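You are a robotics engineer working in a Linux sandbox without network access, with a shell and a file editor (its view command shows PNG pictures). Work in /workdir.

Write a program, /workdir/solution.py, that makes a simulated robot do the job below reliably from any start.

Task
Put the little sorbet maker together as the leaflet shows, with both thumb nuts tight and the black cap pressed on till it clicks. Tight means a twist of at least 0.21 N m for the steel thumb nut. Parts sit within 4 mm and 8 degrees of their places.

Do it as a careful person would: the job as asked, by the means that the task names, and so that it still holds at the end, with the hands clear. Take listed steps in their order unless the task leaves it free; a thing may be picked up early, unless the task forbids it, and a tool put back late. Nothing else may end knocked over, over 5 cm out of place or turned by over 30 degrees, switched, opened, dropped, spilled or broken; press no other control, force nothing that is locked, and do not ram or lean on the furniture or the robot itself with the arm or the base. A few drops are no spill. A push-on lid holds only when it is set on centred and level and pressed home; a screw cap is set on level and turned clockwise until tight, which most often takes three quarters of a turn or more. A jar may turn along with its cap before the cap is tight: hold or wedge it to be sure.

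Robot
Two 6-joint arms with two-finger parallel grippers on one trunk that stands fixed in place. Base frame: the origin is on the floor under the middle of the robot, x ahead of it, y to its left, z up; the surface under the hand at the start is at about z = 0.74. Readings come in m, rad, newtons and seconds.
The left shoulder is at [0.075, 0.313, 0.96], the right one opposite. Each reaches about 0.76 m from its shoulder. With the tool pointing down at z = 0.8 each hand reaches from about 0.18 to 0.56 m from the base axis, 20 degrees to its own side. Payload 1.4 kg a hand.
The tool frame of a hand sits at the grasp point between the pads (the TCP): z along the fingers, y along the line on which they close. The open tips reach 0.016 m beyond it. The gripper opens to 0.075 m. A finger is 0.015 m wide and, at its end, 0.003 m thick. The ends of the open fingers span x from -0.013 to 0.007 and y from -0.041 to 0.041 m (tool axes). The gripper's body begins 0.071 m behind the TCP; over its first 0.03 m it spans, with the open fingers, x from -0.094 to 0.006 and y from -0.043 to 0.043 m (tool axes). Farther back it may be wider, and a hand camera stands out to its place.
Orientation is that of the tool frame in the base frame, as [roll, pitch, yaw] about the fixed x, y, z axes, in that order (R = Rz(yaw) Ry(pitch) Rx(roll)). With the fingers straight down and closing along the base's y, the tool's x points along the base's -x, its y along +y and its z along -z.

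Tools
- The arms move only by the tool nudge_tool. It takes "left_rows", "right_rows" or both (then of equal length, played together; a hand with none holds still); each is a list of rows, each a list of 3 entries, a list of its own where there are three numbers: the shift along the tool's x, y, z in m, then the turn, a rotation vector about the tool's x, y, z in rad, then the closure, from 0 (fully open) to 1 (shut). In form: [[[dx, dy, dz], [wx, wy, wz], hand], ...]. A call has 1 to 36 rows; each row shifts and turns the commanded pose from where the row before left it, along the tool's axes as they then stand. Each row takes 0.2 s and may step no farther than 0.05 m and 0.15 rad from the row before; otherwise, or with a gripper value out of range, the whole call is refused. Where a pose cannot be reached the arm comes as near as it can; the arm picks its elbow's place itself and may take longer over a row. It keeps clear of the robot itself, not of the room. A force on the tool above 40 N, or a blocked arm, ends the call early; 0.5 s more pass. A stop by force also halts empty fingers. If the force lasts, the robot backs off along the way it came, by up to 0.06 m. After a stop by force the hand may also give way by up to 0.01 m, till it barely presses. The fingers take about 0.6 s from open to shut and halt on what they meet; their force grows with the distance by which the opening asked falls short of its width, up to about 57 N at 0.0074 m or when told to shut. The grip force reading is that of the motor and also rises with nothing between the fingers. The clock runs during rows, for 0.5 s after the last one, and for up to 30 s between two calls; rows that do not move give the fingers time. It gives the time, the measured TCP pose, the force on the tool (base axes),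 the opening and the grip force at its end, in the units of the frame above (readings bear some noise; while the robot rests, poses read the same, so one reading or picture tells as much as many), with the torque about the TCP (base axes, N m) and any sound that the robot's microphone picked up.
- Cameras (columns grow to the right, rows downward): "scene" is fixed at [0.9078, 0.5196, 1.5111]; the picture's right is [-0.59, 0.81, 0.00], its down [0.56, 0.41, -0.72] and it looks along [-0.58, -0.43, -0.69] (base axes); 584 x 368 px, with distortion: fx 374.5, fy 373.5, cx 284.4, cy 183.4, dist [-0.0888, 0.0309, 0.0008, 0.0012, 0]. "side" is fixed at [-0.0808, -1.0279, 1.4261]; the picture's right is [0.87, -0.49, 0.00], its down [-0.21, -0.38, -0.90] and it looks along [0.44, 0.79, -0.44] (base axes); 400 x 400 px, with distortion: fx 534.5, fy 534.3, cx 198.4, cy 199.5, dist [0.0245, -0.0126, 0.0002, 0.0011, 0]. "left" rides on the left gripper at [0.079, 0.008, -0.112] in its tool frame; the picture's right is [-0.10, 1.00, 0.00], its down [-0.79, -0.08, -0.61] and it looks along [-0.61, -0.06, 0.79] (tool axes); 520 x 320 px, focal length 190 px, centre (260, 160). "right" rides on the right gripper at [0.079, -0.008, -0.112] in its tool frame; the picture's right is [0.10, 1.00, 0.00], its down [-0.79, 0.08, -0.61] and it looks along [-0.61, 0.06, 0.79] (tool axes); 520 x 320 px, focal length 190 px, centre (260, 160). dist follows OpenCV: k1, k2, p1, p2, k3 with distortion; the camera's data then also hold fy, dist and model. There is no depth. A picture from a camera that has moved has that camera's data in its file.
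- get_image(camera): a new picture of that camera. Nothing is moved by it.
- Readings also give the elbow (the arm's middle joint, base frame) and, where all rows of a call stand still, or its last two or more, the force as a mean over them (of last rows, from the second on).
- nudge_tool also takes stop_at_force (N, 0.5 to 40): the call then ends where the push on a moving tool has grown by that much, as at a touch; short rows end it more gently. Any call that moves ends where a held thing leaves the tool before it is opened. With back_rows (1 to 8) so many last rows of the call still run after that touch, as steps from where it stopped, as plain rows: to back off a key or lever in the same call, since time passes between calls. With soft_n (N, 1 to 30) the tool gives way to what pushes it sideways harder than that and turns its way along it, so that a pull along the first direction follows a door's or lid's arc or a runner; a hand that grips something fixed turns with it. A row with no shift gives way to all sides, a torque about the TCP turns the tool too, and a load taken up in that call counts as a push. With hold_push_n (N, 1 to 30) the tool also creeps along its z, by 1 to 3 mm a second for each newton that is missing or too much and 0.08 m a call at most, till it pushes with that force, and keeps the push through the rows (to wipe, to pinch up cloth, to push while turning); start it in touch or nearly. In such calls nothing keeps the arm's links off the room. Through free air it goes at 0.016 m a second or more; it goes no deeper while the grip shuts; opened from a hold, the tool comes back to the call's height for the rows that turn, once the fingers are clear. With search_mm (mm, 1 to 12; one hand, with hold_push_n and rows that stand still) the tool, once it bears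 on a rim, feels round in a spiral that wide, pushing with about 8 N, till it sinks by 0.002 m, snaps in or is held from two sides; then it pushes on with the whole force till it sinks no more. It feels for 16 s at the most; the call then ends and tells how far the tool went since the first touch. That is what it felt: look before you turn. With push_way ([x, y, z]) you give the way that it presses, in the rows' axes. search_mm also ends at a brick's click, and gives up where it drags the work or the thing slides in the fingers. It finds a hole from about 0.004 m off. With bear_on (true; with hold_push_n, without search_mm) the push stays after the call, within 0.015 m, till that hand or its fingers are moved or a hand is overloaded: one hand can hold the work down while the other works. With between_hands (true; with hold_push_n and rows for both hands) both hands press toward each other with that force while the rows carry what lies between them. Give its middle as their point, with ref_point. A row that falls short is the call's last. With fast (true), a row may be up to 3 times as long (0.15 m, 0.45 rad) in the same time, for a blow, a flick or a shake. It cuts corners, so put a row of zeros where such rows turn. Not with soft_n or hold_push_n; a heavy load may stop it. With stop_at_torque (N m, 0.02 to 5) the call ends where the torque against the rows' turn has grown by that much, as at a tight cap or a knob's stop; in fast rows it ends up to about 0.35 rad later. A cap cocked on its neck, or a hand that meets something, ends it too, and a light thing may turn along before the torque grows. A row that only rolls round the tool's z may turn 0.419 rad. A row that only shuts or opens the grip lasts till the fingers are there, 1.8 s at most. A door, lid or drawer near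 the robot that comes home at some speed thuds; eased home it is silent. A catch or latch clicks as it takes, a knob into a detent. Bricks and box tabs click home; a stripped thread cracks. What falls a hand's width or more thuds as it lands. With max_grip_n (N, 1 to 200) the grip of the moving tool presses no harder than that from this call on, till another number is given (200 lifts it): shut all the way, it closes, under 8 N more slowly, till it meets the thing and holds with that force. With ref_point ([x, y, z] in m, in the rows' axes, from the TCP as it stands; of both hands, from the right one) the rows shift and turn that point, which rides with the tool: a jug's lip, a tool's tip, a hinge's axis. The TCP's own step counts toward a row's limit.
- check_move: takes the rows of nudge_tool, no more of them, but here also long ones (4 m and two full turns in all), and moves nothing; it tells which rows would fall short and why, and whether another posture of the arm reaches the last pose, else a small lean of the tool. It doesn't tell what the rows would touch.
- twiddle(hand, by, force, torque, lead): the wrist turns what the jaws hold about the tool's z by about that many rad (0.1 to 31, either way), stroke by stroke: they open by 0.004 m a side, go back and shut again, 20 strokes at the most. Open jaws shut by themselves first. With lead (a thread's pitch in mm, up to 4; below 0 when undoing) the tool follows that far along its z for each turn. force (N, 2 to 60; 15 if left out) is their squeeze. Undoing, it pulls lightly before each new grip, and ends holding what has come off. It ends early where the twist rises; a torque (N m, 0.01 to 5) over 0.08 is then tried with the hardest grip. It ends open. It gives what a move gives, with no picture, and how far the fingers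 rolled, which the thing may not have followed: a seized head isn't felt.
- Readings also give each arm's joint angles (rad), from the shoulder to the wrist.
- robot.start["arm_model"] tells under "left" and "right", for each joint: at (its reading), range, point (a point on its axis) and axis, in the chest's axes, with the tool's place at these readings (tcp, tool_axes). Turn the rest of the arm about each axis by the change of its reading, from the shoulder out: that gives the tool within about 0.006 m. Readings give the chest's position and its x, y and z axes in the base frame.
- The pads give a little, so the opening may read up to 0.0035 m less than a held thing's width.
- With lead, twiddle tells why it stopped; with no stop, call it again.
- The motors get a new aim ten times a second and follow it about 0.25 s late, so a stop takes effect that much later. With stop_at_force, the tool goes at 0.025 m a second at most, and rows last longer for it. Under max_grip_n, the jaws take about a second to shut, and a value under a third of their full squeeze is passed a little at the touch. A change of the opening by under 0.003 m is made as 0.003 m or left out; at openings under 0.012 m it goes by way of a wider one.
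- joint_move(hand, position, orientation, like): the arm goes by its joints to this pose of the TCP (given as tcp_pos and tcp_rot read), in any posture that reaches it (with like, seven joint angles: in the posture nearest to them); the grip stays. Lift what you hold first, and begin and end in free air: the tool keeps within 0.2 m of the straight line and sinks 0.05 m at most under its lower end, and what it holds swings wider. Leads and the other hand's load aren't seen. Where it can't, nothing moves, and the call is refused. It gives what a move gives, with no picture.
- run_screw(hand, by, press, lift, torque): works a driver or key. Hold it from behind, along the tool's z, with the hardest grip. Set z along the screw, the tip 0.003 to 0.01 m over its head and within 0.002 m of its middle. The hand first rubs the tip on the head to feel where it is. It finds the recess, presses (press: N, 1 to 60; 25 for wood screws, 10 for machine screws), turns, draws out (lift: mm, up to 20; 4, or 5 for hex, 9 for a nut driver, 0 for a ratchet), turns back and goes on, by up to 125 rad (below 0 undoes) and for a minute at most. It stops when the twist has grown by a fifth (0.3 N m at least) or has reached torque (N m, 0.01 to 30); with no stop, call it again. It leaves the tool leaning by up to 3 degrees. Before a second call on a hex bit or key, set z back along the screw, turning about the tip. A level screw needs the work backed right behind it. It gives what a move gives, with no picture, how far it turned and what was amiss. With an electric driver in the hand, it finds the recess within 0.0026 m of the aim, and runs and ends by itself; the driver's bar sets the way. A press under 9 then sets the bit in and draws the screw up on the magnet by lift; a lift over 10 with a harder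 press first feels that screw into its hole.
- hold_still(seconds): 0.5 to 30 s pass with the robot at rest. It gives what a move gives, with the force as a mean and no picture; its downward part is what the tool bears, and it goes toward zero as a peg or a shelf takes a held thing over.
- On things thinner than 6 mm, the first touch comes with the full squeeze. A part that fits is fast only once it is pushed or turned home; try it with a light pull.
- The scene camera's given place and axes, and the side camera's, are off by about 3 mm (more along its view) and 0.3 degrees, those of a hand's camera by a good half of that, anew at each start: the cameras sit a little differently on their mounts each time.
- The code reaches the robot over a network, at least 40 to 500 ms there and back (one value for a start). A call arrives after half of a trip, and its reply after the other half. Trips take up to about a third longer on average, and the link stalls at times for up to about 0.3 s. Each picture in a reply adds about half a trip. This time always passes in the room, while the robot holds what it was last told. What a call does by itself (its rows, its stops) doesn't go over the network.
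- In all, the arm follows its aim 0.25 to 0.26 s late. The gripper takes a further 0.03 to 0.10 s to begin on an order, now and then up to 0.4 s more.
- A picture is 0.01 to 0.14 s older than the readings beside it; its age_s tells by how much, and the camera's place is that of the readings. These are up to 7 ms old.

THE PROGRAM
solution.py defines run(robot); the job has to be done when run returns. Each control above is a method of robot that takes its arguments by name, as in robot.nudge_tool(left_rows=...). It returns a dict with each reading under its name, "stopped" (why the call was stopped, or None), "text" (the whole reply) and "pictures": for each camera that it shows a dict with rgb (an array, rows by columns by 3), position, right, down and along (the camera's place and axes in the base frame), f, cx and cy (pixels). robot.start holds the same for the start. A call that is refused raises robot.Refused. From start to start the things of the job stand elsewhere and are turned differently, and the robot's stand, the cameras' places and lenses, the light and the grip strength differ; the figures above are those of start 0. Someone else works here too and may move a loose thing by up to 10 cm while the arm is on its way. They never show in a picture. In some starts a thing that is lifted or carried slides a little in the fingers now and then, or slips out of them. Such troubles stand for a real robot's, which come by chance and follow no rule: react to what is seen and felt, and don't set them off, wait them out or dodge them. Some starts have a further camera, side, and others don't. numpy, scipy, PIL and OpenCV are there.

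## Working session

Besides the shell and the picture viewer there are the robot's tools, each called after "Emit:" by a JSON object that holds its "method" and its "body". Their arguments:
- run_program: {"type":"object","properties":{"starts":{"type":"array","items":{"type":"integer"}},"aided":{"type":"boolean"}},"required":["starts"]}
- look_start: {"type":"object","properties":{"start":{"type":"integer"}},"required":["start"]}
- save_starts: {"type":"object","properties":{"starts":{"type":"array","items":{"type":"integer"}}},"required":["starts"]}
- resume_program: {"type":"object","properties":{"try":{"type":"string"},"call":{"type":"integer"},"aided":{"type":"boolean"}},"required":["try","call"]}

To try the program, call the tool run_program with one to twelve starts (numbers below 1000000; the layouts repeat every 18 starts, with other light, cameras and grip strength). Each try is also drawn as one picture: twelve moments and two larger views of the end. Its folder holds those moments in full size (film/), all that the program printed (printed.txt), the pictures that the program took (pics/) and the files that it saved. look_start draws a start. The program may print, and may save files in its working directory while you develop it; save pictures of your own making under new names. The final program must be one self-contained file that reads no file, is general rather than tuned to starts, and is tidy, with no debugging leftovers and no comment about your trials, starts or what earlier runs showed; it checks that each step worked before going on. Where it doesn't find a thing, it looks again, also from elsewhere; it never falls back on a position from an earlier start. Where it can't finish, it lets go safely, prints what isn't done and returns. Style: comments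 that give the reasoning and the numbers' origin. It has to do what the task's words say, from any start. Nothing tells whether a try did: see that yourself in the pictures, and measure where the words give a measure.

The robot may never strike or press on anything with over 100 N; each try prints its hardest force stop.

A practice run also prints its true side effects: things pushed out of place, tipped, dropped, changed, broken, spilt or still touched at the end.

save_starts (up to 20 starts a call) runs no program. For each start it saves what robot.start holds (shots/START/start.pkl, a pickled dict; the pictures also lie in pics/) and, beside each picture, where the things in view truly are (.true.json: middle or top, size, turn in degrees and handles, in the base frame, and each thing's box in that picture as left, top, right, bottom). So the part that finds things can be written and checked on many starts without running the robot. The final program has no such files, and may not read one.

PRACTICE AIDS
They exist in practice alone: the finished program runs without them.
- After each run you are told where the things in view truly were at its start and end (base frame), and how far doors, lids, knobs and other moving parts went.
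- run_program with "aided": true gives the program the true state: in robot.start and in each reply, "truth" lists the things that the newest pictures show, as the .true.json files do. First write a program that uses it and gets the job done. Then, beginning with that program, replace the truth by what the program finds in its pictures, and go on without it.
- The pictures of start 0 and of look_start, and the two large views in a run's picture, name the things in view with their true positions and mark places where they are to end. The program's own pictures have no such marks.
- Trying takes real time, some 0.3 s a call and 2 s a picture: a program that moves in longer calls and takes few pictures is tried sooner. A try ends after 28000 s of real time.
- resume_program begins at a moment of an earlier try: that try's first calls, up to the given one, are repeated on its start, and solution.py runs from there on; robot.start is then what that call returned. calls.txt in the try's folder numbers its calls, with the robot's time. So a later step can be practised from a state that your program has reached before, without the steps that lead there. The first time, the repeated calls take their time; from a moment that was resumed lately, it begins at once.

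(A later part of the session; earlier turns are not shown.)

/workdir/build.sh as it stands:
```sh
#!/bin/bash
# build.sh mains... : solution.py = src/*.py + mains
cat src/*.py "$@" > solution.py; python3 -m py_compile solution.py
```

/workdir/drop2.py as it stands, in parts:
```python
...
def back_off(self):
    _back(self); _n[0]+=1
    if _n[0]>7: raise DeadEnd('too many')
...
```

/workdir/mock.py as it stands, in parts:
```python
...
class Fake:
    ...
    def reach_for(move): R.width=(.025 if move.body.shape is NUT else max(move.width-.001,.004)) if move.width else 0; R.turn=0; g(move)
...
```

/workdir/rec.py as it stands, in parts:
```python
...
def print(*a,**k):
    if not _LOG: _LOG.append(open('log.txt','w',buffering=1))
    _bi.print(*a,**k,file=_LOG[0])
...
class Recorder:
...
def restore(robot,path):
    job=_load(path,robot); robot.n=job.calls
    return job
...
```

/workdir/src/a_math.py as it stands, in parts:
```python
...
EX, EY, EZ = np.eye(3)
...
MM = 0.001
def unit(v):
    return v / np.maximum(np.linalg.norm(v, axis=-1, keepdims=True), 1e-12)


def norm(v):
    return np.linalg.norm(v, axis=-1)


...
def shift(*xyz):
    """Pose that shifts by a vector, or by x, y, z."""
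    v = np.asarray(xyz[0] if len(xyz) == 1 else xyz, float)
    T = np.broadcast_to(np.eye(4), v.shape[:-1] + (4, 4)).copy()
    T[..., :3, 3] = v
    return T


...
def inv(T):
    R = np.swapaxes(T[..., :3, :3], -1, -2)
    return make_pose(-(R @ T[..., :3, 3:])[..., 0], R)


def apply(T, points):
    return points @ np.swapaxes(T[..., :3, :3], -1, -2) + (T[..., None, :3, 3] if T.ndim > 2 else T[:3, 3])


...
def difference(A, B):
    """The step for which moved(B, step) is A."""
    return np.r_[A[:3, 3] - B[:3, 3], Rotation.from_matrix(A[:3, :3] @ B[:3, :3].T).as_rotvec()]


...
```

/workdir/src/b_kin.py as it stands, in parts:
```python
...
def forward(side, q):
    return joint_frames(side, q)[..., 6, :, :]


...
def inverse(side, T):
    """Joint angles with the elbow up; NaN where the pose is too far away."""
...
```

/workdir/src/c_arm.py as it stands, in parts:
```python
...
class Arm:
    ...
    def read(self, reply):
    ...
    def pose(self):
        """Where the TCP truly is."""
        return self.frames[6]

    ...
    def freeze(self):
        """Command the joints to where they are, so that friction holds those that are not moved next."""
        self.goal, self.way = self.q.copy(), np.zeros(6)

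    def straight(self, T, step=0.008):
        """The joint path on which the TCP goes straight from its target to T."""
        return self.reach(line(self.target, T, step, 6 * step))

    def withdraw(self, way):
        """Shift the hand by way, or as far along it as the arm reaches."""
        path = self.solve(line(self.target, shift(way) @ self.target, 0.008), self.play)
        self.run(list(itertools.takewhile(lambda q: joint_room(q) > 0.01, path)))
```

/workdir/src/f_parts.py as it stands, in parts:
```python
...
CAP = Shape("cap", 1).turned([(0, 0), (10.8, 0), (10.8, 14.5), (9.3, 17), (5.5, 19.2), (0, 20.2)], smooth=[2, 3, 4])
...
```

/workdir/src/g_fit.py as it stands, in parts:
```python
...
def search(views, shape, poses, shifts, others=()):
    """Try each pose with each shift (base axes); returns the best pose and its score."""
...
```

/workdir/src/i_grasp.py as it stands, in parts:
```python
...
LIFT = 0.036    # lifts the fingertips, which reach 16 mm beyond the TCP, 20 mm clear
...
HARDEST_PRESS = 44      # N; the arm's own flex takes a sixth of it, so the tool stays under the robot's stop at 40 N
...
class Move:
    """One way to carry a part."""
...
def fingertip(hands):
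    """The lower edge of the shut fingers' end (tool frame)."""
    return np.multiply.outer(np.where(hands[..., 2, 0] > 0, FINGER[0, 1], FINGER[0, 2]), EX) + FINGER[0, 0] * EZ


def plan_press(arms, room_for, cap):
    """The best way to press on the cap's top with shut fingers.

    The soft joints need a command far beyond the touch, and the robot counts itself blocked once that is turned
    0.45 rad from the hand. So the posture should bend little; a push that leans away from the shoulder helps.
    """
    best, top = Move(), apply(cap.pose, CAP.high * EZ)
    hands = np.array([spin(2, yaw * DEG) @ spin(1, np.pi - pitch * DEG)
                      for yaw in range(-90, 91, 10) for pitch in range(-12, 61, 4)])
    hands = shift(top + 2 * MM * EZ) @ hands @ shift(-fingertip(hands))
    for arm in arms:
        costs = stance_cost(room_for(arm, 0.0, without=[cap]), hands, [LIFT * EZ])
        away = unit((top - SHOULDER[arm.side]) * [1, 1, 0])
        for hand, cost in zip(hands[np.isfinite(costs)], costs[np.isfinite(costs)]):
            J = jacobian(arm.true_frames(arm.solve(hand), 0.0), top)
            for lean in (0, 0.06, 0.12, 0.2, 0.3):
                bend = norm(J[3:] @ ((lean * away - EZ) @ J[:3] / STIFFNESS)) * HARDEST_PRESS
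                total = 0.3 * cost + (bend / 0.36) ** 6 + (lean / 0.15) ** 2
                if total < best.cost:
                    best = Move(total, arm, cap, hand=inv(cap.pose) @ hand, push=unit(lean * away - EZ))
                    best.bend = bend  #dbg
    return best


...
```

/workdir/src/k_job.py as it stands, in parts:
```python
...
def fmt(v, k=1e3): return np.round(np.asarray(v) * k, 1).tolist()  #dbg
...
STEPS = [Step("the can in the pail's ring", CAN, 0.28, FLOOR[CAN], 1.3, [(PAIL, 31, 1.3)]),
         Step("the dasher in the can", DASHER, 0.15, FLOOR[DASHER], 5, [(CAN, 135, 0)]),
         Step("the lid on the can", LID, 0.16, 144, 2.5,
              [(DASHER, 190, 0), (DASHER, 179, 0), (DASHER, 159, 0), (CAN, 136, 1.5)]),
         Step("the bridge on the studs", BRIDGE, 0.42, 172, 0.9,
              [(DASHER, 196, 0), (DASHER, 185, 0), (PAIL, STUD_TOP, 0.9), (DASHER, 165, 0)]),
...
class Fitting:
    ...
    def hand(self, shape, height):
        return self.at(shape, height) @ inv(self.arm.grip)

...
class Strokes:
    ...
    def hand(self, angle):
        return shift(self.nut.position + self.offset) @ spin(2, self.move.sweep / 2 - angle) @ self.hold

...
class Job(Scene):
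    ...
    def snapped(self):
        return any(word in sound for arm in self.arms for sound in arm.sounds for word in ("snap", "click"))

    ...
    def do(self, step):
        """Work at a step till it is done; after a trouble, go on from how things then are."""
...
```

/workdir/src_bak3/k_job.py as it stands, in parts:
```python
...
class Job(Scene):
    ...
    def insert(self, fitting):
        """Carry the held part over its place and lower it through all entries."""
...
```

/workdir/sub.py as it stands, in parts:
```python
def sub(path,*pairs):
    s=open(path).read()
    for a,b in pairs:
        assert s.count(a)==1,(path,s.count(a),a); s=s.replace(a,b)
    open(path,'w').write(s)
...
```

View /workdir/tmp/a.png

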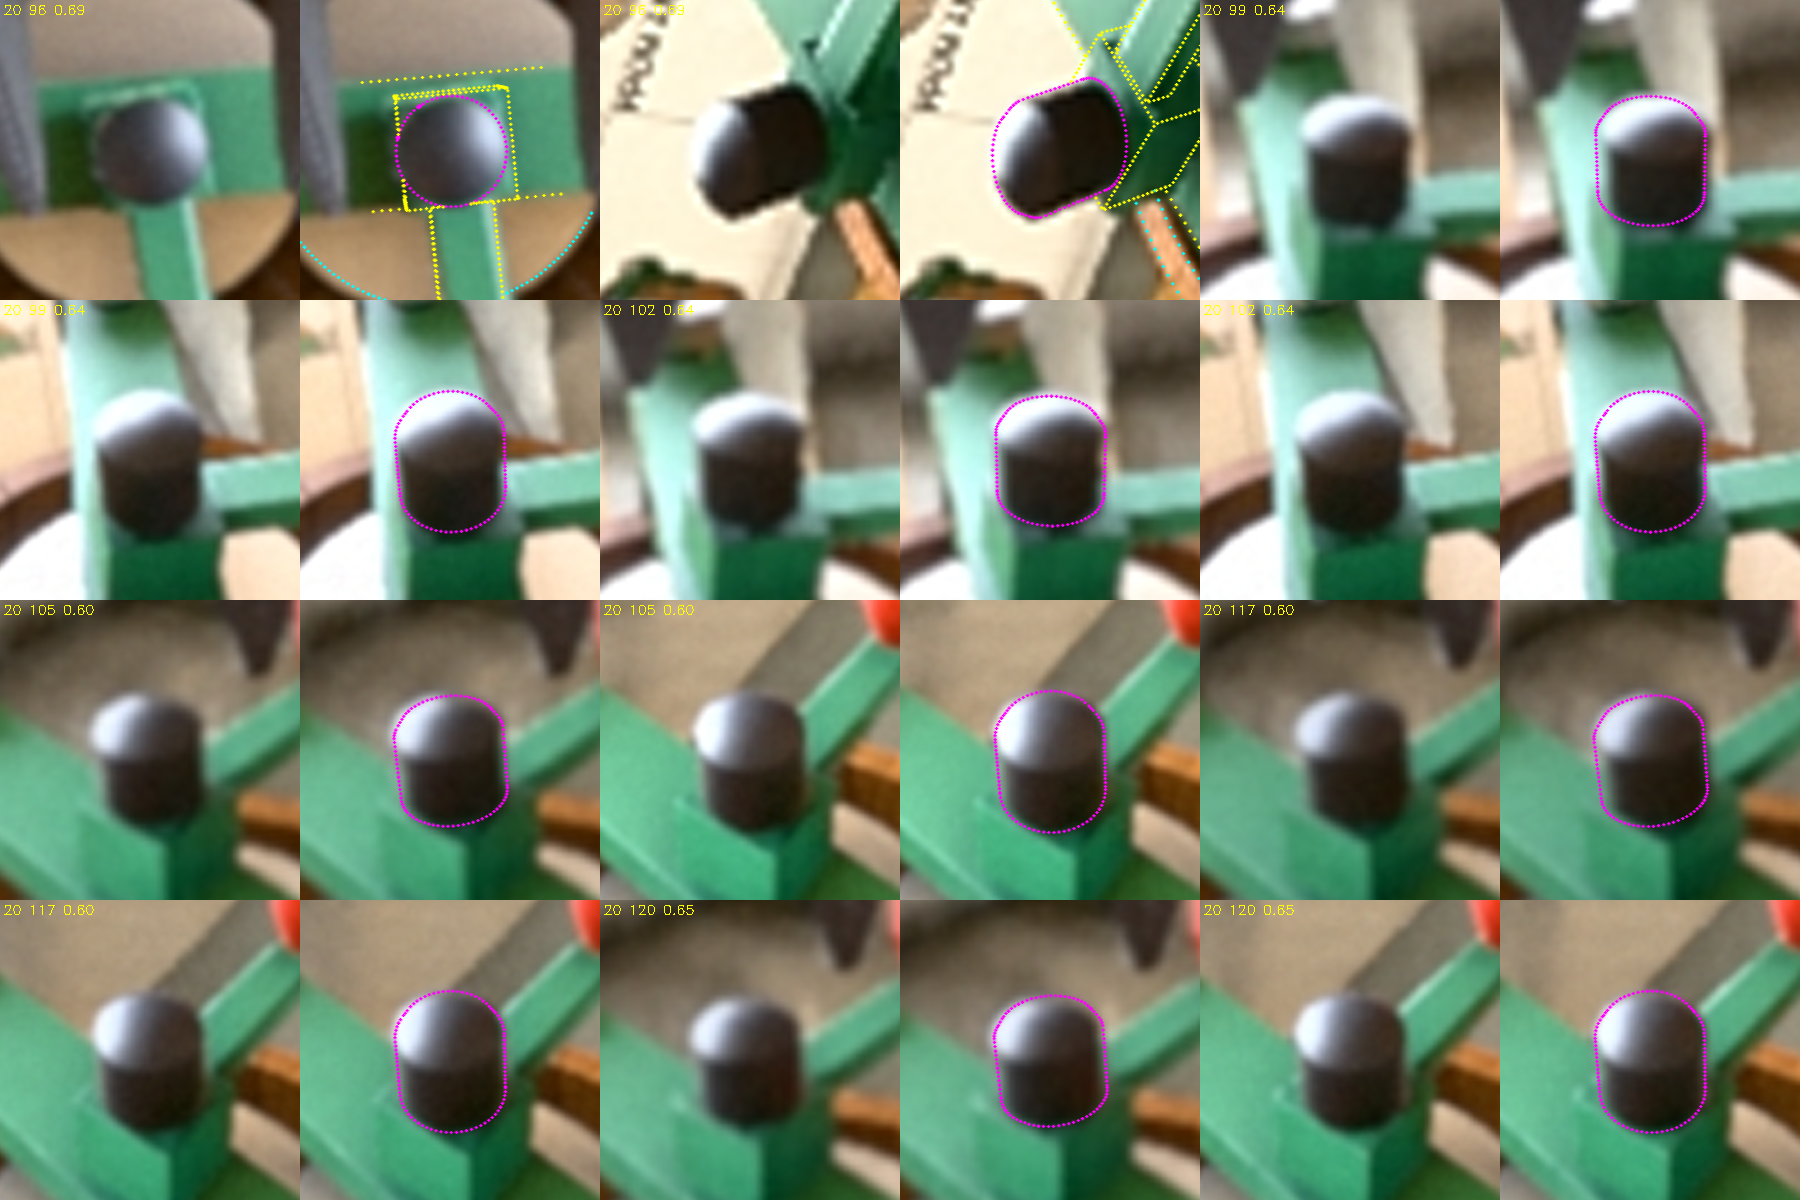

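```bash
cd /workdir && cat > tmp/x2.py <<'EOF'
import glob,re,numpy as np
rows=[]
for f in sorted(glob.glob('runs/02[2-9]_start*/log.txt')+glob.glob('runs/0[3-9]?_start*/log.txt')):
    cur=None
    for l in open(f,errors='ignore'):
        m=re.search(r'  touch \[(.*?)\] \S+ \[(.*?)\]',l)
        if m:
            off=np.array(eval(m[1])); push=np.array(m[2].split(),float); lean=np.hypot(*push[:2])/-push[2]
            away=push[:2]/max(np.hypot(*push[:2]),1e-9); cur=dict(run=f[5:-8],lean=lean,along=off[:2]@away,across=off[0]*away[1]-off[1]*away[0],F=0,snap=False,drift=0); rows.append(cur); cur['away']=away
        if cur and 'snap' in l: cur['snap']=True
        m=re.search(r'  press (\d+) \[(.*?)\] \[(.*?)\]',l)
        if m and cur: cur['F']=int(m[1]); cur['drift']=np.array(eval(m[2]))[:2]@cur['away'] if cur['F']<=20 else cur['drift']
for r in sorted(rows,key=lambda r:(round(r['lean'],2),r['along'])): print('%-13s lean %.2f along %5.1f across %5.1f drift %4.1f F %d %s'%(r['run'],r['lean'],r['along'],r['across'],r['drift'],r['F'],'' if r['snap'] else 'FAIL'))
EOF
python3 tmp/x2.py; grep -n "^4[5-9][0-9]\|^50[0-9]\|^51[0-9]" runs/027_start120/calls.txt | cut -c1-110 | sed -n '1,70p' | awk 'NR>28'
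```

```text
022_start46   lean 0.00 along   0.0 across   0.0 drift  0.0 F 24 
024_start81   lean 0.00 along   0.0 across   0.0 drift  0.0 F 32 
027_start118  lean 0.00 along   0.0 across  -0.0 drift  0.0 F 24 
024_start88   lean 0.06 along  -0.2 across  -1.1 drift -1.0 F 20 
025_start96   lean 0.06 along   0.7 across  -0.7 drift  0.9 F 28 
023_start62   lean 0.06 along   0.8 across   0.9 drift  0.1 F 24 
022_start42   lean 0.06 along   0.9 across   1.0 drift  0.5 F 28 
027_start124  lean 0.06 along   1.2 across   0.7 drift  0.3 F 16 
024_start72   lean 0.12 along  -0.3 across  -0.5 drift  0.2 F 16 
027_start122  lean 0.12 along   0.3 across   0.4 drift  0.6 F 20 
025_start95   lean 0.12 along   0.6 across  -0.9 drift -0.3 F 16 
022_start41   lean 0.12 along   0.6 across  -0.0 drift -0.2 F 20 
025_start90   lean 0.12 along   0.8 across  -0.4 drift  0.7 F 16 
023_start57   lean 0.12 along   1.0 across  -0.8 drift  0.7 F 24 
022_start50   lean 0.12 along   1.0 across  -0.7 drift  1.0 F 32 
023_start58   lean 0.12 along   1.2 across  -0.7 drift  0.5 F 24 
023_start56   lean 0.20 along  -0.1 across   0.4 drift  0.1 F 24 
027_start125  lean 0.20 along  -0.0 across   0.1 drift  0.5 F 24 
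024_start79   lean 0.20 along   0.5 across   0.2 drift  2.4 F 20 
024_start89   lean 0.20 along   0.7 across   0.4 drift  1.3 F 20 
027_start119  lean 0.30 along  -0.6 across   0.9 drift  1.1 F 28 
027_start120  lean 0.30 along   0.1 across  -0.6 drift  0.7 F 32 FAIL
023_start65   lean 0.30 along   0.1 across   0.8 drift  0.9 F 20 
027_start120  lean 0.30 along   0.3 across   1.4 drift  1.1 F 32 FAIL
027_start120  lean 0.30 along   0.4 across  -0.6 drift  0.9 F 24 
022_start37   lean 0.30 along   0.5 across  -0.9 drift  0.3 F 20 
025_start91   lean 0.30 along   0.6 across   1.0 drift  1.3 F 24 
027_start121  lean 0.30 along   0.6 across   0.2 drift  0.7 F 28 
027_start120  lean 0.30 along   0.7 across  -0.7 drift  1.3 F 32 FAIL
027_start120  lean 0.30 along   0.8 across  -1.4 drift  1.0 F 32 FAIL
027_start120  lean 0.30 along   0.9 across   1.5 drift  1.0 F 32 FAIL
027_start120  lean 0.30 along   0.9 across   1.1 drift  1.8 F 32 FAIL
024_start87   lean 0.30 along   0.9 across  -0.4 drift  1.3 F 32 
027_start123  lean 0.30 along   1.4 across   0.1 drift  2.6 F 32 
024_start85   lean 0.30 along   1.4 across   0.7 drift -0.2 F 20 
022_start48   lean 0.30 along   1.4 across  -0.8 drift  0.1 F 20 
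027_start120  lean 0.30 along   1.5 across  -1.1 drift  1.2 F 32 FAIL
025_start91   lean 0.30 along   1.7 across  -0.7 drift  1.7 F 32 FAIL
024_start85   lean 0.30 along   2.3 across  -1.0 drift  1.1 F 32 FAIL
478:478 1345.4 s get_image
479:479 1346.0 s get_image
480:480 1349.1 s nudge_tool
481:481 1351.3 s nudge_tool
482:482 1353.3 s nudge_tool
483:483 1355.4 s nudge_tool
484:484 1357.5 s nudge_tool
485:485 1359.5 s nudge_tool
486:486 1361.2 s nudge_tool
487:487 1369.3 s nudge_tool
488:488 1374.9 s nudge_tool
489:489 1376.2 s nudge_tool
490:490 1377.5 s nudge_tool
491:491 1379.0 s nudge_tool
492:492 1380.8 s nudge_tool
493:493 1382.4 s nudge_tool
494:494 1383.7 s nudge_tool
495:495 1385.1 s nudge_tool
496:496 1387.2 s nudge_tool
497:497 1387.5 s get_image
498:498 1388.1 s get_image
499:499 1396.5 s nudge_tool
500:500 1397.6 s joint_move
501:501 1405.2 s nudge_tool
502:502 1405.6 s get_image
503:503 1408.3 s nudge_tool
504:504 1409.3 s joint_move
505:505 1409.7 s get_image
506:506 1412.6 s nudge_tool
507:507 1416.0 s nudge_tool
508:508 1417.6 s nudge_tool
509:509 1419.3 s nudge_tool
510:510 1421.0 s nudge_tool
511:511 1422.6 s nudge_tool
512:512 1424.2 s nudge_tool
513:513 1425.9 s nudge_tool
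514:514 1427.7 s nudge_tool
515:515 1429.4 s nudge_tool
516:516 1431.2 s nudge_tool
517:517 1432.8 s nudge_tool
518:518 1434.7 s nudge_tool
519:519 1435.7 s joint_move
```

```bash
cd /workdir && grep -l "restore" *.py | head; grep -n "restore" -B3 -A10 t9.py t10.py | head -40; cat sub.py
```

```text
rec.py
solution.py
t6.py
def sub(path,*pairs):
    s=open(path).read()
    for a,b in pairs:
        assert s.count(a)==1,(path,s.count(a),a); s=s.replace(a,b)
    open(path,'w').write(s)
def between(path,a,b,new):
    s=open(path).read(); assert s.count(a)==1,(path,s.count(a),a); i=s.index(a); j=s.index(b,i+1) if b else len(s)
    open(path,'w').write(s[:i]+new+s[j:])
```

```bash
cd /workdir && cat > tmp/e2.py <<'EOF'
import sys; sys.path.insert(0,'/workdir')
from sub import sub
sub('src/i_grasp.py',
("""    The soft joints need a command far beyond the touch, and the robot counts itself blocked once that is turned
    0.45 rad from the hand. So the posture should bend little; a push that leans away from the shoulder helps.
""","""    The soft joints need a command far beyond the touch, and the robot counts itself blocked once that is 0.12 m or
    0.45 rad from the hand. So the posture should bend little; a push that leans away from the shoulder helps.
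    Such a push is aimed through the dome at the middle of the cap's foot, lest it cock the cap on its pin.
"""),
("""                    best = Move(total, arm, cap, hand=inv(cap.pose) @ hand, push=unit(lean * away - EZ))
""","""                    push = unit(lean * away - EZ)
                    best = Move(total, arm, cap, hand=inv(cap.pose) @ shift(-AIM[0] * CAP.high[2] * (push + EZ)) @ hand, push=push)
"""))
EOF
python3 tmp/e2.py && cat > exp1.py <<'EOF'
AIM=[1]
def run(robot):
    robot=Recorder(robot); job=restore(robot,'/workdir/runs/027_start120/state_6crank.pkl')
    plan=iter(eval(open('/workdir/tmp/aims.txt').read())); old=job.press
    def press(cap):
        AIM[0]=next(plan); print('AIM',AIM[0]); old(cap)
    job.press=press; job.square_up=lambda: True
    try: job.do(STEPS[7])
    except Exception: print(_tb.format_exc())
    for l in open('log.txt'):
        if 'AIM' in l or 'touch' in l or 'snap' in l or 'Error' in l: _bi.print(l.strip()[:90])
        if ' press ' in l: _bi.print(l.split()[1],end=' ')
EOF
echo "[0,0,1,1,1,1]" > tmp/aims.txt; ./build.sh rec.py exp1.py
```

```text
(no output)
```

Emit:
{"method": "resume_program", "body": {"try": "027_start120", "call": 457, "aided": true}}

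```text
start 120: the program ran to its end; ended at 1515 s after 108 calls; force stops 0; side effects: none; picture: runs/028_start120/film.png
truly, at the start (base frame, m): little sorbet pail middle [0.479, 0.015, 0.838], turned -10.0 degrees; little cream can middle [0.542, -0.178, 0.807], turned -107.0 degrees; little dasher middle [0.538, -0.321, 0.838], turned 91.0 degrees; can lid middle [0.405, -0.173, 0.753], turned -108.0 degrees; iron bridge middle [0.565, 0.277, 0.766], turned -90.0 degrees; little crank middle [0.505, 0.251, 0.781], turned -118.0 degrees; steel thumb nut middle [0.5, 0.395, 0.757], turned -15.0 degrees; steel thumb nut middle [0.432, 0.241, 0.757], turned 55.0 degrees; shaft cap middle [0.354, 0.288, 0.75], turned 70.0 degrees; brass column middle [0.418, 0.495, 0.79], turned -90.0 degrees; roof knob middle [0.418, 0.54, 0.763], turned -90.0 degrees; feeder flower middle [0.418, 0.58, 0.763], turned -90.0 degrees
truly, at the end (base frame, m): little sorbet pail middle [0.48, 0.016, 0.838], turned -9.0 degrees; little cream can middle [0.48, 0.016, 0.821], turned -90.0 degrees; little dasher middle [0.48, 0.015, 0.856], turned 174.0 degrees; can lid middle [0.48, 0.016, 0.895], turned -108.0 degrees; iron bridge middle [0.479, 0.016, 0.917], turned 171.0 degrees; little crank middle [0.477, -0.019, 0.955], turned -95.0 degrees; steel thumb nut middle [0.576, 0.0, 0.932], turned -115.0 degrees; steel thumb nut middle [0.383, 0.031, 0.932], turned 5.0 degrees; shaft cap middle [0.48, 0.015, 0.952], turned 103.0 degrees; sorbet maker leaflet middle [0.729, 0.217, 0.873], turned -90.0 degrees; jalousie leaflet middle [0.731, -0.207, 0.873], turned 90.0 degrees
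AIM 0
touch [0.6, -0.3, 0.8] 0.3897491066384062 [ 0.23791333 -0.16113986 -0.95782629]
4 8 12 16 20 24 28 32 AIM 0
touch [1.1, 0.3, 1.0] 0.4081227937152225 [ 0.23822086 -0.16068488 -0.95782629]
4 8 12 16 20 24 28 32 AIM 1
touch [-4.6, 1.6, -0.1] 0.39040459382383463 [ 0.23814238 -0.16080116 -0.95782629]
4 8 12 16 20 24 >> 1510.9 None ['heard: snap', 'stops so far: 2'] ['heard', 'stops so far']
28
```

```bash
cd /workdir && echo "[1,1,1,1]" > tmp/aims.txt; grep -a "press 2[048]\|T .* cap" runs/028_start120/log.txt | cut -c1-140 | tail -22
```

```text
      T 461 cap [0.354, 0.288, 0.75] 70.0 0 [0.74, 0.76]
      T 471 cap [0.367, 0.054, 1.016] 105.0 10 [1.004, 1.029]
      T 475 cap [0.478, 0.014, 0.984] 105.0 1 [0.974, 0.995]
      T 478 cap [0.481, 0.015, 0.964] 106.0 1 [0.954, 0.974]
      T 500 cap [0.48, 0.015, 0.954] 105.0 1 [0.944, 0.964]
  press 20 [-0.2, -2.4, -4.7, -0.4, 7.2, -3.9] [-2.8, 0.0, 18.6]
  press 24 [-0.5, -2.8, -5.4, 0.4, 11.1, -5.9] [-8.8, 6.5, 19.0]
  press 28 [-0.4, -2.6, -8.6, 4.8, 15.4, -4.0] [-7.6, 5.3, 22.5]
  press 20 [0.5, -1.0, -4.4, 4.9, 2.1, -2.0] [-2.5, 1.7, 17.8]
  press 24 [0.4, -1.2, -5.2, 6.9, 1.4, -3.0] [-4.4, 3.9, 20.2]
  press 28 [-0.6, -1.4, -9.2, 11.7, 8.0, -3.9] [-7.1, 4.2, 23.3]
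      T 550 cap [0.479, 0.015, 0.954] 102.0 0 [0.944, 0.964]
  press 20 [0.2, 0.2, -4.0, 2.7, 4.6, -0.0] [-7.1, 4.5, 15.9]
  press 24 [-0.2, -0.6, -4.9, 3.0, 6.5, -0.0] [-7.3, 5.4, 18.5]
  press 28 [-1.2, -1.1, -9.2, 8.6, 11.6, -2.7] [-8.0, 6.3, 22.1]
```

Emit:
{"method": "resume_program", "body": {"try": "027_start120", "call": 457, "aided": true}}

```text
start 120: the program ran to its end; ended at 1434 s after 63 calls; force stops 0; side effects: none; picture: runs/029_start120/film.png
truly, at the start (base frame, m): little sorbet pail middle [0.479, 0.015, 0.838], turned -10.0 degrees; little cream can middle [0.542, -0.178, 0.807], turned -107.0 degrees; little dasher middle [0.538, -0.321, 0.838], turned 91.0 degrees; can lid middle [0.405, -0.173, 0.753], turned -108.0 degrees; iron bridge middle [0.565, 0.277, 0.766], turned -90.0 degrees; little crank middle [0.505, 0.251, 0.781], turned -118.0 degrees; steel thumb nut middle [0.5, 0.395, 0.757], turned -15.0 degrees; steel thumb nut middle [0.432, 0.241, 0.757], turned 55.0 degrees; shaft cap middle [0.354, 0.288, 0.75], turned 70.0 degrees; brass column middle [0.418, 0.495, 0.79], turned -90.0 degrees; roof knob middle [0.418, 0.54, 0.763], turned -90.0 degrees; feeder flower middle [0.418, 0.58, 0.763], turned -90.0 degrees
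truly, at the end (base frame, m): little sorbet pail middle [0.479, 0.016, 0.838], turned -9.0 degrees; little cream can middle [0.48, 0.017, 0.821], turned -90.0 degrees; can lid middle [0.479, 0.016, 0.895], turned -109.0 degrees; iron bridge middle [0.479, 0.016, 0.917], turned 171.0 degrees; little crank middle [0.476, -0.019, 0.954], turned -97.0 degrees; steel thumb nut middle [0.576, 0.0, 0.932], turned -115.0 degrees; steel thumb nut middle [0.383, 0.032, 0.932], turned 5.0 degrees; shaft cap middle [0.48, 0.015, 0.953], turned 107.0 degrees; sorbet maker leaflet middle [0.729, 0.217, 0.873], turned -90.0 degrees; jalousie leaflet middle [0.731, -0.207, 0.873], turned 90.0 degrees
AIM 1
touch [-4.2, 3.3, 0.8] 0.38948341077499404 [ 0.23783925 -0.16124918 -0.95782629]
4 8 12 16 20 24 >> 1430.1 None ['heard: snap'] ['heard']
28
```

```bash
cd /workdir && cat > exp1.py <<'EOF'
AIM=[1]
def run(robot):
    robot=Recorder(robot); job=restore(robot,'/workdir/runs/027_start120/state_6crank.pkl')
    plan=iter(eval(open('/workdir/tmp/aims.txt').read()))
    def press(cap):
        aim,lean=next(plan); AIM[0]=0; self=job
        move = plan_press(self.arms, self.full_room, cap)
        away=unit(move.push*[1,1,0]); move.push=unit(lean*away-EZ)
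        move.hand=inv(cap.pose)@shift(-aim*MM*away-aim**2/36*MM*EZ)@cap.pose@move.hand
        print('AIM',aim,lean)
        self.reach_for(move)
        arm, force = move.arm, 0
        arm.run(arm.straight(shift(0, 0, -0.006) @ arm.target, 0.002))
        arm.freeze()
        arm.load, touch = np.r_[fingertip(arm.pose), 0], arm.pose
        d=apply(arm.pose, arm.load[:3]) - apply(cap.pose, CAP.high * EZ)
        print('  touch', fmt([d@away,np.cross(away,d)[2],d[2]]))
        while force < HARDEST_PRESS and not self.snapped():
            n=4 if force<16 else 2
            arm.run([arm.goal] * n, np.outer(force + np.arange(1, n+1), move.push))
            force += n
            d=apply(arm.pose, arm.load[:3]) - apply(cap.pose, CAP.high * EZ)
            print('  press', force, fmt([d@away,np.cross(away,d)[2],d[2]]), fmt(arm.force, 1))
        arm.run([arm.goal] * 6, np.outer(force * np.linspace(0.8, 0, 6), move.push))
        arm.withdraw(LIFT * EZ)
    job.press=press; job.square_up=lambda: True
    try: job.do(STEPS[7])
    except Exception: print(_tb.format_exc())
    for l in open('log.txt'):
        if 'AIM' in l or 'touch' in l or 'snap' in l or 'Error' in l: _bi.print(l.strip()[:90])
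        if ' press ' in l: _bi.print(l.split()[1],end=' ')
EOF
echo "[(3,.12),(3,.2),(6,.3)]" > tmp/aims.txt; ./build.sh rec.py exp1.py
```

```text
(no output)
```

Emit:
{"method": "resume_program", "body": {"try": "027_start120", "call": 457, "aided": true}}

```text
start 120: the program ran to its end; ended at 1425 s after 58 calls; force stops 0; side effects: none; picture: runs/030_start120/film.png
truly, at the start (base frame, m): little sorbet pail middle [0.479, 0.015, 0.838], turned -10.0 degrees; little cream can middle [0.542, -0.178, 0.807], turned -107.0 degrees; little dasher middle [0.538, -0.321, 0.838], turned 91.0 degrees; can lid middle [0.405, -0.173, 0.753], turned -108.0 degrees; iron bridge middle [0.565, 0.277, 0.766], turned -90.0 degrees; little crank middle [0.505, 0.251, 0.781], turned -118.0 degrees; steel thumb nut middle [0.5, 0.395, 0.757], turned -15.0 degrees; steel thumb nut middle [0.432, 0.241, 0.757], turned 55.0 degrees; shaft cap middle [0.354, 0.288, 0.75], turned 70.0 degrees; brass column middle [0.418, 0.495, 0.79], turned -90.0 degrees; roof knob middle [0.418, 0.54, 0.763], turned -90.0 degrees; feeder flower middle [0.418, 0.58, 0.763], turned -90.0 degrees
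truly, at the end (base frame, m): little sorbet pail middle [0.479, 0.016, 0.838], turned -9.0 degrees; little cream can middle [0.48, 0.017, 0.821], turned -90.0 degrees; can lid middle [0.479, 0.016, 0.895], turned -108.0 degrees; iron bridge middle [0.478, 0.016, 0.917], turned 171.0 degrees; little crank middle [0.475, -0.018, 0.954], turned -96.0 degrees; steel thumb nut middle [0.576, 0.0, 0.932], turned -115.0 degrees; steel thumb nut middle [0.383, 0.032, 0.932], turned 5.0 degrees; shaft cap middle [0.479, 0.017, 0.952], turned 105.0 degrees; sorbet maker leaflet middle [0.729, 0.217, 0.873], turned -90.0 degrees; jalousie leaflet middle [0.731, -0.207, 0.873], turned 90.0 degrees
AIM 3 0.12
touch [-2.3, 1.1, 0.9]
4 8 12 16 18 20 >> 1420.5 None ['heard: snap'] ['heard']
22
```

```bash
cd /workdir && python3 - <<'EOF'
s=open('exp1.py').read()
s=s.replace("while force < HARDEST_PRESS and not self.snapped():","while force < HARDEST_PRESS and arm.force[2]<35:")
s=s.replace("print('  press', force, fmt([d@away,np.cross(away,d)[2],d[2]]), fmt(arm.force, 1))","e=difference(arm.aim,forward(arm.side,arm.q)); print('  press', force, fmt([d@away,np.cross(away,d)[2],d[2]]), fmt(arm.force, 1), 'pos %.3f rot %.3f'%(norm(e[:3]),norm(e[3:])), (inverse(arm.side,arm.aim)-arm.q).round(3))")
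s=s.replace("""    try: job.do(STEPS[7])
""","""    job.press=lambda cap: None
    try:
        job.do(STEPS[7])
        for _ in eval(open('/workdir/tmp/aims.txt').read()):
            try: press(job.seated[STEPS[7]])
            except Trouble: job.back_off()
""")
open('exp1.py','w').write(s)
EOF
echo "[(1.5,0),(3,.12),(4,.2),(7,.45)]" > tmp/aims.txt; ./build.sh rec.py exp1.py
```

```text
(no output)
```

Emit:
{"method": "resume_program", "body": {"try": "027_start120", "call": 457, "aided": true}}

```text
start 120: the program ran to its end; ended at 1568 s after 152 calls; force stops 0; side effects: none; picture: runs/031_start120/film.png
truly, at the start (base frame, m): little sorbet pail middle [0.479, 0.015, 0.838], turned -10.0 degrees; little cream can middle [0.542, -0.178, 0.807], turned -107.0 degrees; little dasher middle [0.538, -0.321, 0.838], turned 91.0 degrees; can lid middle [0.405, -0.173, 0.753], turned -108.0 degrees; iron bridge middle [0.565, 0.277, 0.766], turned -90.0 degrees; little crank middle [0.505, 0.251, 0.781], turned -118.0 degrees; steel thumb nut middle [0.5, 0.395, 0.757], turned -15.0 degrees; steel thumb nut middle [0.432, 0.241, 0.757], turned 55.0 degrees; shaft cap middle [0.354, 0.288, 0.75], turned 70.0 degrees; brass column middle [0.418, 0.495, 0.79], turned -90.0 degrees; roof knob middle [0.418, 0.54, 0.763], turned -90.0 degrees; feeder flower middle [0.418, 0.58, 0.763], turned -90.0 degrees
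truly, at the end (base frame, m): little sorbet pail middle [0.48, 0.016, 0.838], turned -9.0 degrees; little cream can middle [0.48, 0.016, 0.821], turned -90.0 degrees; can lid middle [0.48, 0.015, 0.895], turned -108.0 degrees; iron bridge middle [0.479, 0.016, 0.917], turned 171.0 degrees; little crank middle [0.476, -0.019, 0.955], turned -98.0 degrees; steel thumb nut middle [0.577, 0.0, 0.932], turned -115.0 degrees; steel thumb nut middle [0.383, 0.031, 0.932], turned 5.0 degrees; shaft cap middle [0.48, 0.015, 0.952], turned 107.0 degrees; sorbet maker leaflet middle [0.729, 0.217, 0.873], turned -90.0 degrees; jalousie leaflet middle [0.731, -0.207, 0.873], turned 90.0 degrees
AIM 1.5 0
touch [-0.9, 0.3, 1.1]
4 8 12 16 18 20 >> 1413.4 None ['heard: snap'] ['heard']
22 24 26 28 30 32 AIM 3 0.12
touch [-2.9, -0.9, 0.2]
4 8 12 16 18 20 22 24 26 28 30 32 AIM 4 0.2
touch [-5.3, -1.1, -0.9]
4 8 12 16 18 20 22 24 26 28 30 32 AIM 7 0.45
touch [-6.8, 1.0, -1.6]
4 8 12 16 18 20 22 24 26 28 30 32 34 36 38 40 42 44
```

```bash
cd /workdir && grep -a "AIM\|press [23][0-9]\|press 4[0-9]\|snap\|stopped in" runs/031_start120/log.txt | cut -c1-150
```

```text
AIM 1.5 0
  press 20 [-6.6, -0.3, -4.1] [0.9, -0.3, 19.2] pos 0.093 rot 0.324 [ 0.001  0.119  0.074  0.13  -0.035 -0.002]
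   >> 1413.4 None ['heard: snap'] ['heard']
  press 22 [-7.6, -0.9, -5.8] [-2.5, 1.6, 19.3] pos 0.100 rot 0.351 [ 0.002  0.126  0.085  0.138 -0.038 -0.   ]
  press 24 [-8.7, -0.1, -7.7] [1.1, -1.5, 22.4] pos 0.107 rot 0.384 [ 0.001  0.142  0.08   0.159 -0.042  0.   ]
  press 26 [-8.9, -0.7, -9.2] [-3.4, 2.6, 21.6] pos 0.115 rot 0.412 [ 0.003  0.146  0.098  0.165 -0.046  0.001]
  press 28 [-9.2, 0.6, -13.4] [-4.0, 3.1, 21.5] pos 0.120 rot 0.438 [ 0.     0.151  0.104  0.18  -0.049 -0.001]
  press 30 [-9.5, -0.2, -13.7] [1.3, -1.4, 27.1] pos 0.128 rot 0.472 [ 0.001  0.163  0.113  0.194 -0.052 -0.001]
  press 32 [-9.8, 0.9, -14.0] [3.7, -2.4, 30.8] pos 0.136 rot 0.509 [-0.001  0.18   0.111  0.216 -0.055 -0.001]
   >> 1421.1 stopped in row 2 (left hand): the arm was blocked (hand on something outside); the commanded pose is now the measured one ['stops so far:
AIM 3 0.12
  press 20 [-4.5, -1.1, -4.1] [-0.2, 0.3, 18.6] pos 0.085 rot 0.270 [0.002 0.113 0.072 0.085 0.014 0.001]
  press 22 [-5.1, -1.5, -4.8] [-2.9, 2.3, 19.6] pos 0.093 rot 0.298 [0.003 0.128 0.073 0.097 0.016 0.003]
  press 24 [-6.5, -0.7, -7.0] [0.1, -0.5, 22.9] pos 0.099 rot 0.317 [0.001 0.137 0.079 0.101 0.017 0.002]
  press 26 [-7.2, -0.3, -8.7] [-5.1, 3.7, 21.5] pos 0.106 rot 0.338 [0.001 0.144 0.091 0.104 0.02  0.003]
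  press 28 [-7.4, -1.1, -11.7] [-0.9, 0.9, 25.6] pos 0.111 rot 0.362 [0.002 0.152 0.094 0.116 0.022 0.002]
  press 30 [-7.8, -0.6, -13.1] [-2.6, 1.3, 25.9] pos 0.118 rot 0.391 [0.001 0.168 0.089 0.134 0.022 0.004]
  press 32 [-8.0, -1.2, -13.6] [-3.1, 2.6, 27.8] pos 0.126 rot 0.415 [0.002 0.175 0.104 0.135 0.026 0.003]
   >> 1466.5 stopped in row 2 (left hand): the arm was blocked (hand on something outside); the commanded pose is now the measured one ['stops so far:
AIM 4 0.2
  press 20 [-5.6, -2.2, -4.9] [-4.2, 3.1, 16.8] pos 0.078 rot 0.222 [ 0.001  0.111  0.064  0.046 -0.031 -0.007]
  press 22 [-5.8, -2.5, -5.2] [-2.6, 1.6, 20.7] pos 0.085 rot 0.245 [ 0.002  0.124  0.069  0.052 -0.034 -0.009]
  press 24 [-6.7, -2.6, -6.7] [-2.4, 1.8, 22.4] pos 0.091 rot 0.267 [ 0.002  0.14   0.062  0.063 -0.037 -0.008]
  press 26 [-6.8, -2.5, -7.3] [-5.5, 3.4, 21.2] pos 0.099 rot 0.291 [ 0.002  0.153  0.065  0.071 -0.041 -0.009]
  press 28 [-7.1, -2.6, -12.1] [-5.4, 4.1, 22.9] pos 0.102 rot 0.303 [ 0.002  0.155  0.073  0.073 -0.044 -0.01 ]
  press 30 [-7.3, -3.0, -13.2] [-7.3, 5.5, 23.2] pos 0.109 rot 0.319 [ 0.003  0.158  0.092  0.067 -0.048 -0.01 ]
  press 32 [-7.4, -3.2, -13.6] [-7.7, 5.6, 25.9] pos 0.116 rot 0.345 [ 0.003  0.176  0.087  0.081 -0.05  -0.011]
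   >> 1509.2 stopped in row 2 (left hand): the arm was blocked (hand on something outside); the commanded pose is now the measured one ['stops so far:
AIM 7 0.45
  press 20 [-5.4, -1.7, -4.7] [-3.0, 2.4, 18.9] pos 0.061 rot 0.086 [ 0.002  0.103  0.045 -0.067 -0.028 -0.014]
  press 22 [-5.4, -1.2, -5.2] [-5.8, 3.1, 19.5] pos 0.067 rot 0.094 [ 0.001  0.114  0.051 -0.074 -0.03  -0.016]
  press 24 [-5.4, -1.3, -5.8] [-8.1, 4.1, 19.7] pos 0.073 rot 0.103 [ 0.001  0.125  0.052 -0.079 -0.034 -0.017]
  press 26 [-5.3, -2.3, -6.0] [-10.8, 7.8, 20.4] pos 0.079 rot 0.110 [ 0.002  0.133  0.062 -0.091 -0.036 -0.018]
  press 28 [-5.1, -2.4, -6.2] [-5.8, 4.4, 24.6] pos 0.086 rot 0.121 [ 0.002  0.147  0.062 -0.093 -0.039 -0.021]
  press 30 [-5.1, -2.1, -10.1] [-9.3, 5.8, 24.6] pos 0.088 rot 0.124 [ 0.002  0.152  0.063 -0.097 -0.042 -0.022]
  press 32 [-5.1, -2.5, -11.4] [-10.2, 7.4, 25.9] pos 0.094 rot 0.130 [ 0.002  0.159  0.07  -0.107 -0.045 -0.023]
  press 34 [-5.1, -2.7, -11.7] [-11.4, 7.7, 26.9] pos 0.100 rot 0.137 [ 0.003  0.167  0.08  -0.118 -0.049 -0.023]
  press 36 [-5.1, -2.5, -12.3] [-13.1, 9.2, 28.3] pos 0.106 rot 0.146 [ 0.002  0.179  0.082 -0.123 -0.051 -0.026]
  press 38 [-6.1, -1.5, -2.6] [1.5, -1.5, 4.9] pos 0.122 rot 0.169 [ 0.002  0.206  0.095 -0.141 -0.06  -0.03 ]
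  press 40 [-5.8, -1.2, -3.4] [-4.0, 3.1, 4.9] pos 0.128 rot 0.180 [ 0.001  0.219  0.092 -0.141 -0.063 -0.031]
  press 42 [-5.8, -1.5, -3.7] [-6.1, 4.4, 6.0] pos 0.134 rot 0.189 [ 0.002  0.229  0.098 -0.15  -0.069 -0.031]
  press 44 [-5.9, -1.9, -4.0] [-6.6, 5.1, 7.2] pos 0.140 rot 0.201 [ 0.002  0.248  0.088 -0.145 -0.068 -0.035]
```

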